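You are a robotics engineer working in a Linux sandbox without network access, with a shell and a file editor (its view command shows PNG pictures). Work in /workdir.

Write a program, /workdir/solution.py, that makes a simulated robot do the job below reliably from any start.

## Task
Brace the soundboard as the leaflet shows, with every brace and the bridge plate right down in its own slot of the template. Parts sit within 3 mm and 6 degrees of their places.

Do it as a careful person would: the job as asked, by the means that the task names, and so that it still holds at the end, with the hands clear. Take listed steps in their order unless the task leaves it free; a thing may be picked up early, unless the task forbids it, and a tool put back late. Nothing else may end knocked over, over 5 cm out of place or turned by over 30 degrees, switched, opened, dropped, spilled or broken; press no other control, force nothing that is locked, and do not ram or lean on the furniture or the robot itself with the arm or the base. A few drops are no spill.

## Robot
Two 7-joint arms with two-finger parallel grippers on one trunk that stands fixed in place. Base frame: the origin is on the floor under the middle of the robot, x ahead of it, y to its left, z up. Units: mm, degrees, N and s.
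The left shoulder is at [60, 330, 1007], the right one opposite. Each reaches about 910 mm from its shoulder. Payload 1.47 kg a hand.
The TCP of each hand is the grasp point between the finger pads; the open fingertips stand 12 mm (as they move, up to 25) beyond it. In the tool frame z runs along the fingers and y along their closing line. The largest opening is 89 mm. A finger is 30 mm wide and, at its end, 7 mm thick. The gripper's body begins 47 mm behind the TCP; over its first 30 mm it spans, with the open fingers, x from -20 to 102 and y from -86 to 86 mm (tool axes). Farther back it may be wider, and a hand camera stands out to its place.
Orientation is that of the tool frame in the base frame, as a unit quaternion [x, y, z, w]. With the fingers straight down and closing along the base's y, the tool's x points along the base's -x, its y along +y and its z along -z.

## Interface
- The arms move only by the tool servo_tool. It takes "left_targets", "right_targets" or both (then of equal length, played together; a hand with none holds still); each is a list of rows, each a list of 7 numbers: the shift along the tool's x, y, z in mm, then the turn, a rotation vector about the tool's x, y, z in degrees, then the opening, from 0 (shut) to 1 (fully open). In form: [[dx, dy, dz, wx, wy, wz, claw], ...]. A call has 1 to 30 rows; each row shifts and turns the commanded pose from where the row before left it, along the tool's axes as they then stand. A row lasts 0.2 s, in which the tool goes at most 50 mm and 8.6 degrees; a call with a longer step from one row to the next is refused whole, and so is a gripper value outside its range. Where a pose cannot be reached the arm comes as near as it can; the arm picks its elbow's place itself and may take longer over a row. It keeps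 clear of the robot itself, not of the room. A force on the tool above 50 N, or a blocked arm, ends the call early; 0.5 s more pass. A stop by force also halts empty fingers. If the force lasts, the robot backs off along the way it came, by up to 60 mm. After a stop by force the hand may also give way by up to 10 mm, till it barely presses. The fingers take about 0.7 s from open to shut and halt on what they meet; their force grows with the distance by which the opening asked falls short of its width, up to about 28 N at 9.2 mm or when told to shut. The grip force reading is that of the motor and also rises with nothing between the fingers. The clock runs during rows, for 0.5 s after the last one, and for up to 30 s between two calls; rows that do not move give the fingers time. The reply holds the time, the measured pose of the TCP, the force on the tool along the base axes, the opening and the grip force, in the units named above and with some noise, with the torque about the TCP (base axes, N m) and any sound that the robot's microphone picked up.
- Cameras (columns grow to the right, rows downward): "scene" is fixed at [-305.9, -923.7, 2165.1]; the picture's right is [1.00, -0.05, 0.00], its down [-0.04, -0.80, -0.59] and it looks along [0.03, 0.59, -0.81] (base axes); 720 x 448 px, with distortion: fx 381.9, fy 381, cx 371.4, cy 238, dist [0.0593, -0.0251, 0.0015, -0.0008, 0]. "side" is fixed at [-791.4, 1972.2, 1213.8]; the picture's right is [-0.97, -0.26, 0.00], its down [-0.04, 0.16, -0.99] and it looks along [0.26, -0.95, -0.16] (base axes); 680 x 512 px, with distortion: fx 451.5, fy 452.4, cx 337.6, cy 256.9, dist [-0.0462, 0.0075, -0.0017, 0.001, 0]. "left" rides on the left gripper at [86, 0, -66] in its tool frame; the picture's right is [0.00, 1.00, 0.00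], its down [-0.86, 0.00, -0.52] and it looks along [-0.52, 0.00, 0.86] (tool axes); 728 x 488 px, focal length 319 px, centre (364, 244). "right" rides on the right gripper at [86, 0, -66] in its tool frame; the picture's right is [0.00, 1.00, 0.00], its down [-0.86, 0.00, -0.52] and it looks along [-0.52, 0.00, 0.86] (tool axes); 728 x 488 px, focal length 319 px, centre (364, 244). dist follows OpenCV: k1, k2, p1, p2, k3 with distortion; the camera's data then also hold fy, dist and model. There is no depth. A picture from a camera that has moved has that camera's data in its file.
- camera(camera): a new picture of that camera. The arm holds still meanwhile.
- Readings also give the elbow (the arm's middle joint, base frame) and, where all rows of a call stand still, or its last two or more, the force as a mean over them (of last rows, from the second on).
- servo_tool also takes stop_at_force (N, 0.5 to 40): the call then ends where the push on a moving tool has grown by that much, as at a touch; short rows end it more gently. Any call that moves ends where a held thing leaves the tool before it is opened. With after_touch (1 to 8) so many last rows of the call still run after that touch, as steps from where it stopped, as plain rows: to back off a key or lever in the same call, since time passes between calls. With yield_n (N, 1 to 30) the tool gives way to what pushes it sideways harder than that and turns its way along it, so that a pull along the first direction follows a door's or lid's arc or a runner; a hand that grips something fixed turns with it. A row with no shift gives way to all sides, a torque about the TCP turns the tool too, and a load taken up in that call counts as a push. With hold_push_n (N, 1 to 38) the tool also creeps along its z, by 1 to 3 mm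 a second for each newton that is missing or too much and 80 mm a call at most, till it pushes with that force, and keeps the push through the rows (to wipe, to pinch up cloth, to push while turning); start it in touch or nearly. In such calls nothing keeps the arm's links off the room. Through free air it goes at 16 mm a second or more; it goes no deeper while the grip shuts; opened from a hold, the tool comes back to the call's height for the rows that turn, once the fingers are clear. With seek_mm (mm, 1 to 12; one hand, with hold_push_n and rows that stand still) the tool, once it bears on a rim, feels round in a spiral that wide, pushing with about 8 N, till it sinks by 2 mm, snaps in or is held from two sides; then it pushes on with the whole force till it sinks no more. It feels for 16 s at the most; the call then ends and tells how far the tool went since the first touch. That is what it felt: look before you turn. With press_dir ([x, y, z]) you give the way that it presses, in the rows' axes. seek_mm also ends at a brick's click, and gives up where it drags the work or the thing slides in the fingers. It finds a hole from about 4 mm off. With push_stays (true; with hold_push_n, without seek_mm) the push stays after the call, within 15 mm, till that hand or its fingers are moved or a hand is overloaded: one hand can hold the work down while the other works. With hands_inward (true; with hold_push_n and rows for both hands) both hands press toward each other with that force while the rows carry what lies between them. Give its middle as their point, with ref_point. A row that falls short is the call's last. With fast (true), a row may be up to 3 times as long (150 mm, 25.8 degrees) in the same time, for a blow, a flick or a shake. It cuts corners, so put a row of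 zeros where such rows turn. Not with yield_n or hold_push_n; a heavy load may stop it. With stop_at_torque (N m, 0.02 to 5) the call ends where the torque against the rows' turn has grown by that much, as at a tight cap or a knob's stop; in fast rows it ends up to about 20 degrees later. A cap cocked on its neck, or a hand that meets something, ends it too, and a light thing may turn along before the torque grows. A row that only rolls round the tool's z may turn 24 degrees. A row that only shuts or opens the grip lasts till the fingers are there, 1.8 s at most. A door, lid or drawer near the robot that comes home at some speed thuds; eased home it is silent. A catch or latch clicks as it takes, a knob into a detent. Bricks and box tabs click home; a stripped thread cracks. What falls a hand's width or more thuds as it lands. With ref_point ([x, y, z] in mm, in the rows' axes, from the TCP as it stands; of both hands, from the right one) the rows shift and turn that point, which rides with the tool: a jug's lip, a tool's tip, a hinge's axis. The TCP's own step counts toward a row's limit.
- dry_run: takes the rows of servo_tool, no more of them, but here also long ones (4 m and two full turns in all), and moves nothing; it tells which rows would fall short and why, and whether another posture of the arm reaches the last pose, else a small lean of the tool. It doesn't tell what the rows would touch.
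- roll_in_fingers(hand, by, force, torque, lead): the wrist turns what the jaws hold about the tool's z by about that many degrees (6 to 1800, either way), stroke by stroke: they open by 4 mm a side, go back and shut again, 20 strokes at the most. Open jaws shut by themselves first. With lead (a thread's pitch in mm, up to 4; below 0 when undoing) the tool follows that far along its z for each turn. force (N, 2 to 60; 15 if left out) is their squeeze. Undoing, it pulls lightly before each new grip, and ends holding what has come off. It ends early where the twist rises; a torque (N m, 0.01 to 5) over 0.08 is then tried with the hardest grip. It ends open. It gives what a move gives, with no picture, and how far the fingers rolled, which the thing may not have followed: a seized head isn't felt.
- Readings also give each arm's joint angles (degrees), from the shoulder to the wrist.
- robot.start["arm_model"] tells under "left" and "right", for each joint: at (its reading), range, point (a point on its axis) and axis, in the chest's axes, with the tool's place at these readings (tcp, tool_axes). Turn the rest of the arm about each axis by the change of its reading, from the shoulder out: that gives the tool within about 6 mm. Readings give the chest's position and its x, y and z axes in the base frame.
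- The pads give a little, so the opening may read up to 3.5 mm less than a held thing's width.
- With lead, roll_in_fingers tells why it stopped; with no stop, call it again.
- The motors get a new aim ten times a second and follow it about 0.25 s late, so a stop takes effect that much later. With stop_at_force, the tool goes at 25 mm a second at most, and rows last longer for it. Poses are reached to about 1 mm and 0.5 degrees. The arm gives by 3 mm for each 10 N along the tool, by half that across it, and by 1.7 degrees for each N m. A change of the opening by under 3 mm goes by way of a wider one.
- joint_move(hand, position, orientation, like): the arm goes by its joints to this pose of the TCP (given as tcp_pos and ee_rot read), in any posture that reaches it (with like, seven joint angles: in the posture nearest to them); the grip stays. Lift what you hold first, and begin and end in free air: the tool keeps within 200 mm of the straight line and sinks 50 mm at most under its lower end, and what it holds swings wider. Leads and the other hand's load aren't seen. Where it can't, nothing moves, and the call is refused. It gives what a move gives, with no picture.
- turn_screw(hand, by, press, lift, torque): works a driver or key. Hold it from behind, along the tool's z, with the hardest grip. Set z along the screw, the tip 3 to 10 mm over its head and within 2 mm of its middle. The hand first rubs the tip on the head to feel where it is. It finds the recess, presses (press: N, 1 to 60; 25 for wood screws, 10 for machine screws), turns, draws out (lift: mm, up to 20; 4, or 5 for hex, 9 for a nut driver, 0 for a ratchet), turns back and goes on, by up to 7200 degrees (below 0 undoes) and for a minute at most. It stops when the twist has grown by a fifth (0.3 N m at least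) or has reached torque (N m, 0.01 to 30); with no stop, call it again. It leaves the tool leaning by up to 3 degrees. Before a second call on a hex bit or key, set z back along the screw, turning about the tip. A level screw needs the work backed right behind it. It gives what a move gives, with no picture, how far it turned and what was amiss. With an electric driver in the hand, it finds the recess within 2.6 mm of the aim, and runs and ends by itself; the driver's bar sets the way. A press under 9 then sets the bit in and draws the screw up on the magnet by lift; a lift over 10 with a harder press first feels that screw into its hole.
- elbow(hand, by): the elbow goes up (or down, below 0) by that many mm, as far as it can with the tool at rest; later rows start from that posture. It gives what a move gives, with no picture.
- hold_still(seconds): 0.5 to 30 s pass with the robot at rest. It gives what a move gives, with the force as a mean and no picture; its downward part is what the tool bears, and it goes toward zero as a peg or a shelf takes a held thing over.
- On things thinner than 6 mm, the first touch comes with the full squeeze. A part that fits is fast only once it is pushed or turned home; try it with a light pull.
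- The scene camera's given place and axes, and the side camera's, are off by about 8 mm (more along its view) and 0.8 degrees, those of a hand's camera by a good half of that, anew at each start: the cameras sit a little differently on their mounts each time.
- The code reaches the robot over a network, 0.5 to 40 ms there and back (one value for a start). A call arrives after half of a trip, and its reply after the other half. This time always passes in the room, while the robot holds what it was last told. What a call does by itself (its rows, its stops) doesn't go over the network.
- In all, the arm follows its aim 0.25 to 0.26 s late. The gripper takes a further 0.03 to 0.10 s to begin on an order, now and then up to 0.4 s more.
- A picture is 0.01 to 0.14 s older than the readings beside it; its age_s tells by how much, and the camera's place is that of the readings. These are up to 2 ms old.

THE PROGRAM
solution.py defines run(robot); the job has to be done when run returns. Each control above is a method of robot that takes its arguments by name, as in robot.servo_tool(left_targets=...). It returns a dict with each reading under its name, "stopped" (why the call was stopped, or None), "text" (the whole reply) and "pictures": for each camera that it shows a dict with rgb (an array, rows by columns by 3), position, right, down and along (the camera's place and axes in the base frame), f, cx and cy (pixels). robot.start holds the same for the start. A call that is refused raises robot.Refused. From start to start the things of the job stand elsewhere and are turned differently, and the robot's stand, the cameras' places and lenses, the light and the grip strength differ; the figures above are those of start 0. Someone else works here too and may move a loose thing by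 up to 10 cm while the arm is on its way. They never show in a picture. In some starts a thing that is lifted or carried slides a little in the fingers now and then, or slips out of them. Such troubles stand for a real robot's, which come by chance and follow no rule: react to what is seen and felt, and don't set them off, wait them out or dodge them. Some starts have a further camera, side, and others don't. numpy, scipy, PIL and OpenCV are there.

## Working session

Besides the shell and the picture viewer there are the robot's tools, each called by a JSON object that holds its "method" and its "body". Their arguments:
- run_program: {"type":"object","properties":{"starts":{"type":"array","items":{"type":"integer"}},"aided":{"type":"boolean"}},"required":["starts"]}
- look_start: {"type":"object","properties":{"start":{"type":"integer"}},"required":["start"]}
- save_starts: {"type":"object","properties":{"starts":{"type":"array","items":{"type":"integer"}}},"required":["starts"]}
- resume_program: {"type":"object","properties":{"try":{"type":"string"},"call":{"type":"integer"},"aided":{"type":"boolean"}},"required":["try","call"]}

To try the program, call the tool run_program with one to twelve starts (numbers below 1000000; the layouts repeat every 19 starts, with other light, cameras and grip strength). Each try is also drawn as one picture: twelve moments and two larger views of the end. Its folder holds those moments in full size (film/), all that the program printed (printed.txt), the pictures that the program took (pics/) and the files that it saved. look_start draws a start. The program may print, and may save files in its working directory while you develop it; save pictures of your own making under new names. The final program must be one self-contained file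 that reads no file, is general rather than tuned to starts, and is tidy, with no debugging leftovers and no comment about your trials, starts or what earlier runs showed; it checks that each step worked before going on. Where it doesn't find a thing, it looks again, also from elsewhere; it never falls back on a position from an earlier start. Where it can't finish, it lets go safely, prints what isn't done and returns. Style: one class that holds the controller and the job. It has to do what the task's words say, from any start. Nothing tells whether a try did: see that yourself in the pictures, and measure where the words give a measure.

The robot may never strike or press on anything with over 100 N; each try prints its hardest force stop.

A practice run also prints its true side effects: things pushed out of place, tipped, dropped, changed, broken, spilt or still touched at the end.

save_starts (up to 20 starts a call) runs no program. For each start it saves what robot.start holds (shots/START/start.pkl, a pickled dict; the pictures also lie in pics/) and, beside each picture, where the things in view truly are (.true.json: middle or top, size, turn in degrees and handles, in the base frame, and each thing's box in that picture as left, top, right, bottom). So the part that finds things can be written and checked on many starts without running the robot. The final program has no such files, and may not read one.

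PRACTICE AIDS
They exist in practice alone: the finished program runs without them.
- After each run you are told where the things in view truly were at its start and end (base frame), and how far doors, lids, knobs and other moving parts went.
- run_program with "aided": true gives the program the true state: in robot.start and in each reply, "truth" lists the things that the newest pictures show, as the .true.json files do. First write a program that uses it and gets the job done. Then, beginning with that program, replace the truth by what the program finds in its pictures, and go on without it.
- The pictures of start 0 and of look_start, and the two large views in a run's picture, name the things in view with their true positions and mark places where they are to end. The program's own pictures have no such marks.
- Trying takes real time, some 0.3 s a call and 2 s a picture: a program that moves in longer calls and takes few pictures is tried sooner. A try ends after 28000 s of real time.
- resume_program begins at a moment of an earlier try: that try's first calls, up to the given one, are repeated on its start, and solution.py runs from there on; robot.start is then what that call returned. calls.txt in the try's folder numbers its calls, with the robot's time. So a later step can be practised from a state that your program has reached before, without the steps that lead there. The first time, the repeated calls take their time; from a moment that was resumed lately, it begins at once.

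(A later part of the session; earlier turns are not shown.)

{"method": "run_program", "body": {"starts": [1,9,11,12,13,14,16,17], "aided": true}}

```text
start 1: the program ran to its end; ended at 911 s after 508 calls; force stops 0; side effects: none; picture: runs/010_start1/film.png
truly, at the start (base frame, mm): notched brace middle [589.0, 314.0, 748.0], turned -1.0 degrees; bridging brace middle [619.0, -262.0, 748.0], turned -1.0 degrees; wide brace middle [541.0, 371.0, 748.0], turned 2.0 degrees; long tone bar middle [637.0, 446.0, 748.0], turned -3.0 degrees; short tone bar middle [643.0, 555.0, 748.0], turned -145.0 degrees; finger brace middle [442.0, -327.0, 748.0], turned -10.0 degrees; stub brace middle [576.0, -301.0, 748.0], turned 5.0 degrees; stub brace middle [723.0, -296.0, 748.0], turned -6.0 degrees; finger brace middle [452.0, -360.0, 748.0], turned -4.0 degrees; stub brace middle [559.0, -353.0, 748.0], turned -12.0 degrees; stub brace middle [683.0, -394.0, 748.0], turned 5.0 degrees; bridge plate middle [525.0, -427.0, 755.0], turned -69.0 degrees; plate rest middle [525.0, -427.0, 747.0], turned -69.0 degrees
truly, at the end (base frame, mm): notched brace middle [594.0, 46.0, 769.0], turned -45.0 degrees; bridging brace middle [647.0, 46.0, 769.0], turned -135.0 degrees; wide brace middle [620.0, -144.0, 769.0], turned 0.0 degrees; long tone bar middle [613.0, 167.0, 769.0], turned -22.0 degrees; short tone bar middle [664.0, 199.0, 769.0], turned 158.0 degrees; finger brace middle [710.0, 41.0, 769.0], turned 155.0 degrees; stub brace middle [494.0, 93.0, 769.0], turned 25.0 degrees; stub brace middle [684.0, -99.0, 769.0], turned -90.0 degrees; finger brace middle [530.0, 41.0, 769.0], turned -156.0 degrees; stub brace middle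 [745.0, 92.0, 769.0], turned -25.0 degrees; stub brace middle [556.0, -99.0, 769.0], turned 90.0 degrees; bridge plate middle [620.0, 83.0, 762.0], turned -90.0 degrees; plate rest middle [525.0, -427.0, 747.0], turned -69.0 degrees; clamp bar middle [770.0, -790.0, 748.0], turned -90.0 degrees
All the parts are down in their slots.
cpu 102.184606127 calls 508

start 9: the program ran to its end; ended at 1350 s after 698 calls; force stops 0; side effects: none; picture: runs/010_start9/film.png
truly, at the start (base frame, mm): notched brace middle [674.0, 331.0, 748.0], turned 5.0 degrees; bridging brace middle [730.0, -253.0, 748.0], turned 0.0 degrees; wide brace middle [569.0, 397.0, 748.0], turned -1.0 degrees; long tone bar middle [670.0, 433.0, 748.0], turned 180.0 degrees; short tone bar middle [614.0, 510.0, 748.0], turned -147.0 degrees; finger brace middle [503.0, -314.0, 748.0], turned 15.0 degrees; stub brace middle [629.0, -285.0, 748.0], turned 11.0 degrees; stub brace middle [734.0, -310.0, 748.0], turned 15.0 degrees; finger brace middle [525.0, -409.0, 748.0], turned 121.0 degrees; stub brace middle [598.0, -378.0, 748.0], turned 21.0 degrees; stub brace middle [696.0, -379.0, 748.0], turned -5.0 degrees; bridge plate middle [677.0, -458.0, 755.0], turned -63.0 degrees; plate rest middle [677.0, -458.0, 747.0], turned -63.0 degrees
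truly, at the end (base frame, mm): notched brace middle [644.0, 46.0, 769.0], turned -45.0 degrees; bridging brace middle [696.0, 46.0, 769.0], turned -135.0 degrees; wide brace middle [670.0, -143.0, 769.0], turned 0.0 degrees; long tone bar middle [663.0, 168.0, 769.0], turned 159.0 degrees; short tone bar middle [714.0, 199.0, 769.0], turned 159.0 degrees; finger brace middle [580.0, 42.0, 769.0], turned 25.0 degrees; stub brace middle [606.0, -99.0, 769.0], turned 90.0 degrees; stub brace middle [734.0, -99.0, 769.0], turned 90.0 degrees; finger brace middle [761.0, 42.0, 769.0], turned -25.0 degrees; stub brace middle [545.0, 92.0, 769.0], turned 25.0 degrees; stub brace middle [796.0, 93.0, 769.0], turned -25.0 degrees; bridge plate middle [670.0, 83.0, 762.0], turned -90.0 degrees; plate rest middle [677.0, -458.0, 747.0], turned -63.0 degrees
All the parts are down in their slots.
cpu 266.669812539 calls 697

start 11: the program ran to its end; ended at 975 s after 530 calls; force stops 0; side effects: none; picture: runs/010_start11/film.png
truly, at the start (base frame, mm): notched brace middle [657.0, 292.0, 748.0], turned 0.0 degrees; bridging brace middle [691.0, -331.0, 748.0], turned -2.0 degrees; wide brace middle [600.0, 326.0, 748.0], turned 3.0 degrees; long tone bar middle [550.0, 497.0, 748.0], turned -150.0 degrees; short tone bar middle [606.0, 384.0, 748.0], turned 171.0 degrees; finger brace middle [518.0, -372.0, 748.0], turned 5.0 degrees; stub brace middle [616.0, -376.0, 748.0], turned -6.0 degrees; stub brace middle [755.0, -368.0, 748.0], turned 13.0 degrees; finger brace middle [513.0, -409.0, 748.0], turned -7.0 degrees; stub brace middle [604.0, -405.0, 748.0], turned 4.0 degrees; stub brace middle [811.0, -417.0, 748.0], turned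 16.0 degrees; bridge plate middle [636.0, -490.0, 755.0], turned -68.0 degrees
truly, at the end (base frame, mm): notched brace middle [644.0, -3.0, 769.0], turned -45.0 degrees; bridging brace middle [696.0, -3.0, 769.0], turned -135.0 degrees; wide brace middle [670.0, -193.0, 769.0], turned 0.0 degrees; long tone bar middle [663.0, 117.0, 769.0], turned 158.0 degrees; short tone bar middle [713.0, 149.0, 769.0], turned 159.0 degrees; finger brace middle [760.0, -8.0, 769.0], turned -25.0 degrees; stub brace middle [606.0, -149.0, 769.0], turned -90.0 degrees; stub brace middle [796.0, 42.0, 769.0], turned -24.0 degrees; finger brace middle [580.0, -8.0, 769.0], turned 25.0 degrees; stub brace middle [734.0, -149.0, 769.0], turned 91.0 degrees; stub brace middle [545.0, 42.0, 769.0], turned -155.0 degrees; bridge plate middle [671.0, 33.0, 762.0], turned -90.0 degrees; plate rest middle [636.0, -490.0, 747.0], turned -68.0 degrees
All the parts are down in their slots.
cpu 152.882928902 calls 530

start 12: the program ran to its end; ended at 1273 s after 660 calls; force stops 0; side effects: none; picture: runs/010_start12/film.png
truly, at the start (base frame, mm): notched brace middle [743.0, 167.0, 748.0], turned 1.0 degrees; bridging brace middle [657.0, -402.0, 748.0], turned 0.0 degrees; wide brace middle [590.0, 217.0, 748.0], turned -1.0 degrees; long tone bar middle [720.0, 274.0, 748.0], turned 3.0 degrees; short tone bar middle [590.0, 364.0, 748.0], turned 152.0 degrees; finger brace middle [516.0, -453.0, 748.0], turned -9.0 degrees; stub brace middle [617.0, -478.0, 748.0], turned 5.0 degrees; stub brace middle [831.0, -475.0, 748.0], turned 25.0 degrees; finger brace middle [595.0, -561.0, 748.0], turned 13.0 degrees; stub brace middle [694.0, -472.0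, 748.0], turned 17.0 degrees; stub brace middle [764.0, -476.0, 748.0], turned -20.0 degrees; bridge plate middle [745.0, -588.0, 755.0], turned -102.0 degrees; plate rest middle [745.0, -588.0, 747.0], turned -102.0 degrees
truly, at the end (base frame, mm): notched brace middle [644.0, -104.0, 769.0], turned -45.0 degrees; bridging brace middle [697.0, -104.0, 769.0], turned -135.0 degrees; wide brace middle [670.0, -293.0, 769.0], turned 0.0 degrees; long tone bar middle [663.0, 18.0, 769.0], turned -21.0 degrees; short tone bar middle [714.0, 49.0, 769.0], turned 159.0 degrees; finger brace middle [761.0, -108.0, 769.0], turned -25.0 degrees; stub brace middle [734.0, -249.0, 769.0], turned 90.0 degrees; stub brace middle [606.0, -249.0, 769.0], turned 90.0 degrees; finger brace middle [580.0, -108.0, 769.0], turned 25.0 degrees; stub brace middle [545.0, -58.0, 769.0], turned 25.0 degrees; stub brace middle [795.0, -57.0, 769.0], turned -25.0 degrees; bridge plate middle [670.0, -67.0, 762.0], turned -90.0 degrees; plate rest middle [746.0, -588.0, 747.0], turned -102.0 degrees
All the parts are down in their slots.
cpu 275.96500238799996 calls 660

start 13: the program ran to its end; ended at 876 s after 502 calls; force stops 0; side effects: none; picture: runs/010_start13/film.png
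truly, at the start (base frame, mm): notched brace middle [424.0, 217.0, 748.0], turned 1.0 degrees; bridging brace middle [467.0, -377.0, 748.0], turned 3.0 degrees; wide brace middle [445.0, 260.0, 748.0], turned -4.0 degrees; long tone bar middle [390.0, 471.0, 748.0], turned 17.0 degrees; short tone bar middle [494.0, 350.0, 748.0], turned 159.0 degrees; finger brace middle [286.0, -422.0, 748.0], turned 11.0 degrees; stub brace middle [367.0, -431.0, 748.0], turned 0.0 degrees; stub brace middle [545.0, -442.0, 748.0], turned 2.0 degrees; finger brace middle [296.0, -523.0, 748.0], turned 18.0 degrees; stub brace middle [440.0, -424.0, 748.0], turned -30.0 degrees; stub brace middle [450.0, -460.0, 748.0], turned 0.0 degrees; bridge plate middle [459.0, -537.0, 755.0], turned -52.0 degrees
truly, at the end (base frame, mm): notched brace middle [394.0, -54.0, 769.0], turned -45.0 degrees; bridging brace middle [447.0, -54.0, 769.0], turned -135.0 degrees; wide brace middle [420.0, -243.0, 769.0], turned 0.0 degrees; long tone bar middle [413.0, 67.0, 769.0], turned -21.0 degrees; short tone bar middle [464.0, 99.0, 769.0], turned 159.0 degrees; finger brace middle [330.0, -59.0, 769.0], turned 25.0 degrees; stub brace middle [356.0, -199.0, 769.0], turned 90.0 degrees; stub brace middle [294.0, -7.0, 769.0], turned 25.0 degrees; finger brace middle [511.0, -59.0, 769.0], turned -25.0 degrees; stub brace middle [546.0, -7.0, 769.0], turned -25.0 degrees; stub brace middle [484.0, -199.0, 769.0], turned 90.0 degrees; bridge plate middle [420.0, -17.0, 762.0], turned -90.0 degrees; plate rest middle [459.0, -537.0, 747.0], turned -52.0 degrees; clamp bar middle [570.0, -890.0, 748.0], turned -90.0 degrees; clamp bar middle [570.0, -945.0, 748.0], turned -90.0 degrees
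All the parts are down in their slots.
cpu 106.884850794 calls 502

start 14: the program ran to its end; ended at 588 s after 333 calls; force stops 0; side effects: none; picture: runs/010_start14/film.png
truly, at the start (base frame, mm): notched brace middle [683.0, 233.0, 748.0], turned 0.0 degrees; bridging brace middle [670.0, -377.0, 748.0], turned 2.0 degrees; wide brace middle [624.0, 319.0, 748.0], turned 8.0 degrees; long tone bar middle [548.0, 468.0, 748.0], turned -35.0 degrees; short tone bar middle [539.0, 371.0, 748.0], turned -179.0 degrees; finger brace middle [534.0, -407.0, 748.0], turned -1.0 degrees; stub brace middle [634.0, -431.0, 748.0], turned 5.0 degrees; stub brace middle [732.0, -425.0, 748.0], turned -17.0 degrees; finger brace middle [475.0, -488.0, 748.0], turned -86.0 degrees; stub brace middle [557.0, -464.0, 748.0], turned 6.0 degrees; stub brace middle [709.0, -472.0, 748.0], turned -25.0 degrees; bridge plate middle [609.0, -533.0, 755.0], turned -81.0 degrees
truly, at the end (base frame, mm): notched brace middle [644.0, -54.0, 769.0], turned -45.0 degrees; bridging brace middle [697.0, -54.0, 769.0], turned -135.0 degrees; wide brace middle [624.0, 319.0, 748.0], turned 8.0 degrees; long tone bar middle [548.0, 468.0, 748.0], turned -35.0 degrees; short tone bar middle [539.0, 371.0, 748.0], turned -179.0 degrees; finger brace middle [534.0, -407.0, 748.0], turned -1.0 degrees; stub brace middle [634.0, -431.0, 748.0], turned 5.0 degrees; stub brace middle [732.0, -425.0, 748.0], turned -17.0 degrees; finger brace middle [475.0, -488.0, 748.0], turned -86.0 degrees; stub brace middle [557.0, -464.0, 748.0], turned 6.0 degrees; stub brace middle [709.0, -472.0, 748.0], turned -25.0 degrees; bridge plate middle [653.0, -166.0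, 767.0], turned -70.0 degrees; plate rest middle [609.0, -533.0, 747.0], turned -81.0 degrees
Stopped: no bridge plate was found
Not set: bridge plate, long tone bar, short tone bar, finger brace, finger brace, wide brace, stub brace, stub brace, stub brace, stub brace
cpu 111.41001455600001 calls 333

start 16: the program ran to its end; ended at 1331 s after 713 calls; force stops 0; side effects: none; picture: runs/010_start16/film.png
truly, at the start (base frame, mm): notched brace middle [612.0, 332.0, 748.0], turned 3.0 degrees; bridging brace middle [611.0, -268.0, 748.0], turned -5.0 degrees; wide brace middle [535.0, 387.0, 748.0], turned 1.0 degrees; long tone bar middle [530.0, 420.0, 748.0], turned 0.0 degrees; short tone bar middle [623.0, 511.0, 748.0], turned 57.0 degrees; finger brace middle [461.0, -334.0, 748.0], turned 4.0 degrees; stub brace middle [566.0, -327.0, 748.0], turned -1.0 degrees; stub brace middle [670.0, -322.0, 748.0], turned -4.0 degrees; finger brace middle [465.0, -377.0, 748.0], turned 1.0 degrees; stub brace middle [570.0, -363.0, 748.0], turned 7.0 degrees; stub brace middle [664.0, -401.0, 748.0], turned 27.0 degrees; bridge plate middle [553.0, -423.0, 755.0], turned -91.0 degrees
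truly, at the end (base frame, mm): notched brace middle [594.0, 46.0, 769.0], turned -45.0 degrees; bridging brace middle [647.0, 47.0, 769.0], turned -135.0 degrees; wide brace middle [620.0, -144.0, 769.0], turned 180.0 degrees; long tone bar middle [613.0, 167.0, 769.0], turned -21.0 degrees; short tone bar middle [664.0, 199.0, 769.0], turned -21.0 degrees; finger brace middle [529.0, 42.0, 769.0], turned 25.0 degrees; stub brace middle [556.0, -99.0, 769.0], turned 90.0 degrees; stub brace middle [745.0, 92.0, 769.0], turned -25.0 degrees; finger brace middle [710.0, 41.0, 769.0], turned 155.0 degrees; stub brace middle [684.0, -99.0, 769.0], turned 90.0 degrees; stub brace middle [495.0, 93.0, 769.0], turned 25.0 degrees; bridge plate middle [620.0, 83.0, 762.0], turned -90.0 degrees; plate rest middle [553.0, -423.0, 747.0], turned -91.0 degrees; clamp bar middle [770.0, -790.0, 748.0], turned -90.0 degrees
All the parts are down in their slots.
cpu 253.036296168 calls 713

start 17: the program ran to its end; ended at 1233 s after 657 calls; force stops 0; side effects: none; picture: runs/010_start17/film.png
truly, at the start (base frame, mm): notched brace middle [621.0, 176.0, 748.0], turned 5.0 degrees; bridging brace middle [645.0, -406.0, 748.0], turned 0.0 degrees; wide brace middle [656.0, 245.0, 748.0], turned -7.0 degrees; long tone bar middle [619.0, 405.0, 748.0], turned 15.0 degrees; short tone bar middle [534.0, 320.0, 748.0], turned 4.0 degrees; finger brace middle [529.0, -434.0, 748.0], turned 3.0 degrees; stub brace middle [552.0, -484.0, 748.0], turned 6.0 degrees; stub brace middle [682.0, -467.0, 748.0], turned 25.0 degrees; finger brace middle [467.0, -536.0, 748.0], turned -117.0 degrees; stub brace middle [480.0, -473.0, 748.0], turned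 -4.0 degrees; stub brace middle [672.0, -514.0, 748.0], turned -21.0 degrees; bridge plate middle [624.0, -594.0, 755.0], turned -96.0 degrees; plate rest middle [624.0, -594.0, 747.0], turned -96.0 degrees
truly, at the end (base frame, mm): notched brace middle [594.0, -104.0, 769.0], turned -45.0 degrees; bridging brace middle [646.0, -103.0, 769.0], turned -135.0 degrees; wide brace middle [620.0, -293.0, 769.0], turned -180.0 degrees; long tone bar middle [613.0, 18.0, 769.0], turned -22.0 degrees; short tone bar middle [663.0, 49.0, 769.0], turned -21.0 degrees; finger brace middle [710.0, -109.0, 769.0], turned 155.0 degrees; stub brace middle [684.0, -249.0, 769.0], turned 91.0 degrees; stub brace middle [494.0, -58.0, 769.0], turned 25.0 degrees; finger brace middle [530.0, -108.0, 769.0], turned -155.0 degrees; stub brace middle [556.0, -249.0, 769.0], turned -90.0 degrees; stub brace middle [746.0, -57.0, 769.0], turned -25.0 degrees; bridge plate middle [619.0, -67.0, 762.0], turned -90.0 degrees; plate rest middle [624.0, -594.0, 747.0], turned -96.0 degrees
All the parts are down in their slots.
cpu 201.991792274 calls 657
```

```bash
cd /workdir && ls && wc -l core.py && sed -n 1,330p core.py
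```

```text
b0.txt
b1.txt
ba0.npy
ba0.py
ba1.npy
ba1.py
bench.py
boards.pkl
build.py
cams.pkl
cams2.pkl
cases
col0.py
core.py
core_v1.py
core_v2.py
dev.py
devtail.py
e1.py
e2.py
e3.py
e4.py
e5.py
e6.py
ed.py
er0.py
geo.py
harvest.py
jh.py
kin.py
lg.sh
lg2.sh
lib0.py
meas0.py
meas1.py
meas2.py
mont.py
mv.py
pics
pics.py
plan_test.py
reach0.py
replay.py
runs
shots
solution.py
start0
stress.py
t0.py
t1.py
t2.py
t3.py
t4.py
t5.py
th.py
v
vis.py
1160 core.py
"""Braces a guitar soundboard in the order of the leaflet.

Poses are 4x4 matrices in the template's frame: its origin is where the two long slots cross, on
the slots' floor, x points away from the robot and z up. A part's frame lies in the middle of its
underside, with x along it. Lengths are in mm, angles in degrees.
"""
import collections
import functools
import itertools
import re
from types import SimpleNamespace as Record

import cv2
import numpy as np
from numpy.linalg import inv, norm
from scipy.optimize import least_squares
from scipy.spatial.transform import Rotation

NOTCHED, BRIDGING, PLATE = "notched brace", "bridging brace", "bridge plate"
X_BRACES = (NOTCHED, BRIDGING)
# Length, width, height, length of the tapers and height of the ends.
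SIZES = {
    NOTCHED: (356, 9, 16.7, 30, 9.8),
    BRIDGING: (356, 9, 16.7, 30, 9.8),
    PLATE: (132, 40, 3, 40, 0),
    "long tone bar": (205, 8, 16, 12.3, 8.6),
    "short tone bar": (160, 8, 16, 12.3, 8.6),
    "finger brace": (74, 8, 16, 10.3, 8.8),
    "wide brace": (230, 13, 16, 12.5, 9.2),
    "stub brace": (50, 8, 16, 7, 8.9),
}
NOTCH_AT, NOTCH_WIDTH = 37.0, 10.0
# The template's slots in the leaflet's order: part, x, y, yaw.
SLOTS = [
    (NOTCHED, -26.15, 26.15, -45),
    (BRIDGING, 26.15, 26.15, -135),
    (PLATE, 0, 63, 0),
    ("long tone bar", -7.36, 147.59, 158.55),
    ("short tone bar", 43.47, 179.25, 158.55),
    ("finger brace", 90.6, 21.47, 155.17),
    ("finger brace", -90.6, 21.47, -155.17),
    ("wide brace", 0, -163.16, 0),
    ("stub brace", 125.68, 72.52, 155.17),
    ("stub brace", -125.68, 72.52, -155.17),
    ("stub brace", 64.05, -119.1, 90),
    ("stub brace", -64.05, -119.1, 90),
]
# Heights above the slots' floor.
BENCH, REST, BOARD, SLOT_WALL, TEMPLATE = -21.0, -7.0, -3.0, 3.25, 4.6
BOARD_X, BOARD_Y = (-196, 196), (-249, 268.5)
LEAFLET_X, LEAFLET_HALF_WIDTH = 215, 260
# Shifts along and across a slot at which a part that stays high is tried again.
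PROBES = [(-0.8, 0), (0.8, 0), (0, -0.8), (0, 0.8), (-1.6, 0), (1.6, 0), (0, -1.5), (0, 1.5), (-2.6, 0), (2.6, 0),
          (-3.6, 0), (3.6, 0)]
MAX_TRIES = 12
CARRY_HEIGHT, HANDOVER_HEIGHT, SWING_HEIGHT = 36, 75, 135
# How far the fingertips reach below the plate, and by how much the fingers open to let a part go.
PLATE_OVERREACH, RELEASE_GAP = 3.5, 7

HANDS = {"left": 1, "right": -1}
FULL_OPENING = 89.0
FINGER_HALF_WIDTH, FINGER_THICKNESS = 15.0, 7.0
WRIST_TO_TCP, WRIST_OFFSET, MIN_STRETCH, MAX_STRETCH = 247.0, 76.0, 300.0, 638.0
CAMERA_MOUNT = np.array([[0, -0.8563, -0.5165, 86], [1, 0, 0, 0], [0, -0.5165, 0.8563, -66], [0, 0, 0, 1]])


def pose(at=(0, 0, 0), yaw=0, pitch=0, roll=0):
    matrix = np.eye(4)
    matrix[:3, :3] = Rotation.from_euler("ZYX", [yaw, pitch, roll], degrees=True).as_matrix()
    matrix[:3, 3] = at
    return matrix


def twist(vector):
    """The pose for a shift followed by a rotation vector."""
    matrix = np.eye(4)
    matrix[:3, :3] = cv2.Rodrigues(np.radians(np.asarray(vector[3:], float)))[0]
    matrix[:3, 3] = vector[:3]
    return matrix


def untwist(matrix):
    return np.r_[matrix[:3, 3], Rotation.from_matrix(matrix[:3, :3]).as_rotvec(degrees=True)]


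def apply(matrix, points):
    return np.asarray(points, float) @ matrix[:3, :3].T + matrix[:3, 3]


def raised(matrix, by):
    return pose((0, 0, by)) @ matrix


def at_least(matrix, height):
    return raised(matrix, max(0, height - matrix[2, 3]))


def wrap(angle):
    return (angle + 180) % 360 - 180


def bearing(vector):
    return np.degrees(np.arctan2(vector[1], vector[0]))


def tool_pose(at, heading, tilt=0):
    """Fingers down with the camera toward the heading; a positive tilt lifts the camera's side."""
    return pose(at, heading, -tilt, 180)


def heading_of(tool):
    return wrap(bearing(tool[:2, 1]) + 90)


def fingertip(opening):
    """How far the fingertips stand beyond the TCP."""
    return np.sqrt(55 ** 2 - (opening - 18) ** 2 / 4) - 30


def project(view, points):
    """Pixels of points given in the camera's frame."""
    return view.centre + view.f * points[..., :2] / np.maximum(points[..., 2:], 1)


def sample(image, pixels, outside=0.0):
    pixels = pixels.astype(np.float32)
    return cv2.remap(image, pixels[..., 0], pixels[..., 1], cv2.INTER_LINEAR, borderValue=outside)


def grid(xs, ys, z):
    x, y = np.meshgrid(xs, ys)
    return np.stack([x, y, np.full(x.shape, float(z))], -1)


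def plan_outline(kind, margin=0.0):
    """A part's outline from above, counterclockwise."""
    length, width, _, taper, _ = SIZES[kind]
    x, y = length / 2 + margin, width / 2 + margin
    if kind == PLATE:
        return np.array([(taper - x + 0.6 * margin, -y), (x - taper - 0.6 * margin, -y),
                         (x + 1.4 * margin, y), (-x - 1.4 * margin, y)])
    return np.array([(-x, -y), (x, -y), (x, y), (-x, y)])


def draw_outline(image, kind, at, margin, value):
    """Fills a part's outline in a plan with 2 mm to the pixel and the origin in its middle."""
    ring = apply(at, np.c_[plan_outline(kind, margin), np.zeros(4)])[:, :2]
    cv2.fillPoly(image, [np.int32((ring / 2 + np.array(image.shape[::-1]) // 2) * 16)], value, shift=4)


def roll_of(at):
    return np.degrees(np.arctan2(at[2, 1], at[2, 2]))


def quarter_turns(at):
    """By how many quarter turns about its length a part is off upright."""
    return round(roll_of(at) / 90) % 4


def squared(kind, at):
    """A brace's pose once upright fingers have squeezed it: rolled about its middle till a face is level."""
    middle = pose((0, 0, SIZES[kind][2] / 2))
    return at if kind == PLATE else at @ middle @ pose(roll=90 * quarter_turns(at) - roll_of(at)) @ inv(middle)


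def underside(kind, quarters):
    """The frame of the face that a part lies on after so many quarter turns, and its width and height then."""
    width, height = SIZES[kind][1:3]
    across, tall = (height, width) if quarters % 2 else (width, height)
    return pose((0, 0, height / 2), roll=-90 * quarters) @ pose((0, 0, -tall / 2)), across, tall


def distance_to(part, points):
    """How far points are from a part's bounding box."""
    size = np.array(SIZES[part.kind][:3])
    return norm(np.maximum(np.abs(apply(inv(part.pose), points) - (0, 0, size[2] / 2)) - size / 2, 0), axis=-1)


def distance_to_board(points):
    low, high = np.array([BOARD_X, BOARD_Y, (BENCH, BOARD)]).T
    return norm(points - np.clip(points, low, high), axis=-1)


def on_board(points):
    return distance_to_board(np.asarray(points) * (1, 1, 0) + (0, 0, BOARD)) == 0


def spread(start, end, spacing, inset):
    length = norm(end - start)
    inset = min(inset, length / 3)
    steps = np.linspace(inset, length - inset, int(np.clip(length / spacing, 3, 100))) / length
    return start + steps[:, None] * (end - start)


@functools.lru_cache(None)
def solid_edges(kind):
    """Points on a part's edges, the edges' directions and the normals of the two faces at each."""
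    length, width, height, taper, end = SIZES[kind]
    if kind == PLATE:
        ring, depth = np.c_[plan_outline(kind), np.zeros(4)], np.array([0.0, 0, height])
    else:
        x = length / 2
        profile = [(-x, 0), (x, 0), (x, end), (x - taper, height), (taper - x, height), (-x, end)]
        ring, depth = np.array([(u, width / 2, h) for u, h in profile]), np.array([0.0, -width, 0])
    cap, following = depth / norm(depth), np.roll(ring, -1, 0)
    sides = np.cross(following - ring, cap)
    sides /= norm(sides, axis=1, keepdims=True)
    rows = []
    for a, b, side, before in zip(ring, following, sides, np.roll(sides, 1, 0)):
        for start, stop, faces in ((a, b, (side, -cap)), (a + depth, b + depth, (side, cap)),
                                   (a, a + depth, (side, before))):
            rows += [(p, (stop - start) / norm(stop - start), *faces) for p in spread(start, stop, 3, 2)]
    return np.array(rows).transpose(1, 0, 2)


def outline_edges(kind, eye, up):
    """A part's outline as seen from eye: points, directions along and directions outward."""
    points, along, first, second = solid_edges(kind)
    keep = (((eye - points) * first).sum(1) > 0) != (((eye - points) * second).sum(1) > 0)
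    return points[keep], along[keep], (first + second)[keep]


def top_edges(kind, eye, up):
    """The rims of a part's upward faces, which are lit best."""
    points, along, first, second = solid_edges(kind)
    swap = (second @ up > first @ up)[:, None]
    upper, lower = np.where(swap, second, first), np.where(swap, first, second)
    sight = (eye - points) / norm(eye - points, axis=1, keepdims=True)
    keep = (upper @ up > 0.6) & ((upper - lower) @ up > 0.5) & ((sight * upper).sum(1) > 0.25)
    outward = lower - upper * (lower * upper).sum(1, keepdims=True)
    return points[keep], along[keep], outward[keep]


@functools.lru_cache(None)
def slot_rims():
    rows = []
    for kind, x, y, yaw in SLOTS:
        ring = apply(pose((x, y, 0), yaw), np.c_[plan_outline(kind, 0.5), np.zeros(4)])
        for a, b in zip(ring, np.roll(ring, -1, 0)):
            along = (b - a) / norm(b - a)
            rows += [(p, along, np.cross(along, (0, 0, 1))) for p in spread(a, b, 5, 4) if norm(p) > 16]
    return np.array(rows).transpose(1, 0, 2)


def slot_edges(eye, up):
    """Where the slots' floor ends for the eye: under a near wall's top, at a far wall's foot."""
    points, along, outward = slot_rims()
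    slant = ((eye - points) * outward).sum(1) / eye[2]
    points = points + np.outer(slant > 0, (0, 0, SLOT_WALL))
    keep = (slant < 0.9) & (slant > -1.2)
    return points[keep], along[keep], outward[keep]


def cues_for(kind, at):
    """The edges by which a part is recognised, each with the signal that falls off across them."""
    outline, top = functools.partial(outline_edges, kind), functools.partial(top_edges, kind)
    ends = apply(at, [(SIZES[kind][0] * share, 0, 0) for share in (-0.5, 0, 0.5)])
    return [(outline, "purple") if kind == PLATE else (top, "pale")] + [(outline, "warm")] * (not on_board(ends).any())


def trace(view, image, to_camera, edges, reach):
    """Seeks across each model edge, within reach mm, the place where the image falls off most."""
    points, along, outward = edges
    local = apply(to_camera, points)
    pixels = project(view, local)
    seen = (local[:, 2] > 25) & (sample(view.clear, pixels[None])[0] > 0.99) if len(points) else []
    if not np.any(seen):
        return None
    points, pixels, scale = points[seen], pixels[seen], view.f / local[seen, 2]
    tangent = project(view, apply(to_camera, points + along[seen])) - pixels
    tangent /= norm(tangent, axis=1, keepdims=True) + 1e-9
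    normal = tangent[:, ::-1] * (1, -1)
    away = project(view, apply(to_camera, points + outward[seen])) - pixels
    normal *= np.sign((normal * away).sum(1, keepdims=True))
    span = np.maximum(reach * scale, 1.8)
    offsets = span[:, None] * np.linspace(-1, 1, 33)
    line = pixels[:, None] + offsets[..., None] * normal[:, None]
    fall = sum(sample(image, line + (k * tangent - normal)[:, None])
               - sample(image, line + (k * tangent + normal)[:, None]) for k in (-1, 0, 1)) / 3
    peak, rows = fall.argmax(1), np.arange(len(fall))
    found = (peak > 0) & (peak < 32) & (fall.max(1) > 0.04)
    peak = np.clip(peak, 1, 31)
    a, b, c = (fall[rows, peak + k] for k in (-1, 0, 1))
    offset = offsets[rows, peak] + span / 32 * np.clip((a - c) / np.minimum(a - 2 * b + c, -1e-6), -1, 1)
    return Record(view=view, points=points, normal=normal, scale=scale, found=found, offset=offset,
                  pixels=pixels + offset[:, None] * normal)


def fit_edges(cues, guess, views, freedom, reaches=(3, 1.5, 1)):
    """Moves a model till its edges lie on those of the pictures.

    freedom says how far each of the pose's six components may be off. Gives the pose, the share
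    of the best cue's points in view that the pictures bear out, and the number of such points.
    """
    freedom = np.asarray(freedom, float)
    free, change = freedom > 0, np.zeros(6)

    def traces(model, signal, reach):
        placed = guess @ twist(change)
        for view in views:
            to_camera = inv(view.camera) @ placed
            edges = model(inv(to_camera)[:3, 3], placed[2, :3])
            result = trace(view, getattr(view, signal), to_camera, edges, reach)
            if result:
                yield result

    def residuals(values, seen, softness):
        change[free] = values
        placed = guess @ twist(change)
        errors = [((project(t.view, apply(inv(t.view.camera) @ placed, t.points)) - t.pixels)
                   * t.normal).sum(1)[t.found] / softness for t in seen]
        return np.concatenate(errors + [values / freedom[free]])

    for reach in reaches:
        arguments = ([t for cue in cues for t in traces(*cue, reach)], 0.25 + 0.15 * reach)
        change[free] = least_squares(residuals, change[free], args=arguments, loss="soft_l1", max_nfev=12).x
    verdicts = [[good for t in traces(*cue, 1.5) for good in t.found & (np.abs(t.offset) < 0.6 + 0.35 * t.scale)]
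                for cue in cues]
    return Record(pose=guess @ twist(change), support=max(sum(v) / max(len(v), 1) for v in verdicts),
                  count=int(max(map(sum, verdicts))))


def opened(mask, size):
    return cv2.morphologyEx(mask.astype(np.uint8), cv2.MORPH_OPEN, np.ones((size, size)))


def blobs(mask, places):
    """The places of each patch of a mask; patches a notch's width apart count as one."""
    count, labels = cv2.connectedComponents(cv2.dilate(mask, np.ones((15, 15))))
    return [places[(labels == label) & (mask > 0)] for label in range(1, count)]
```

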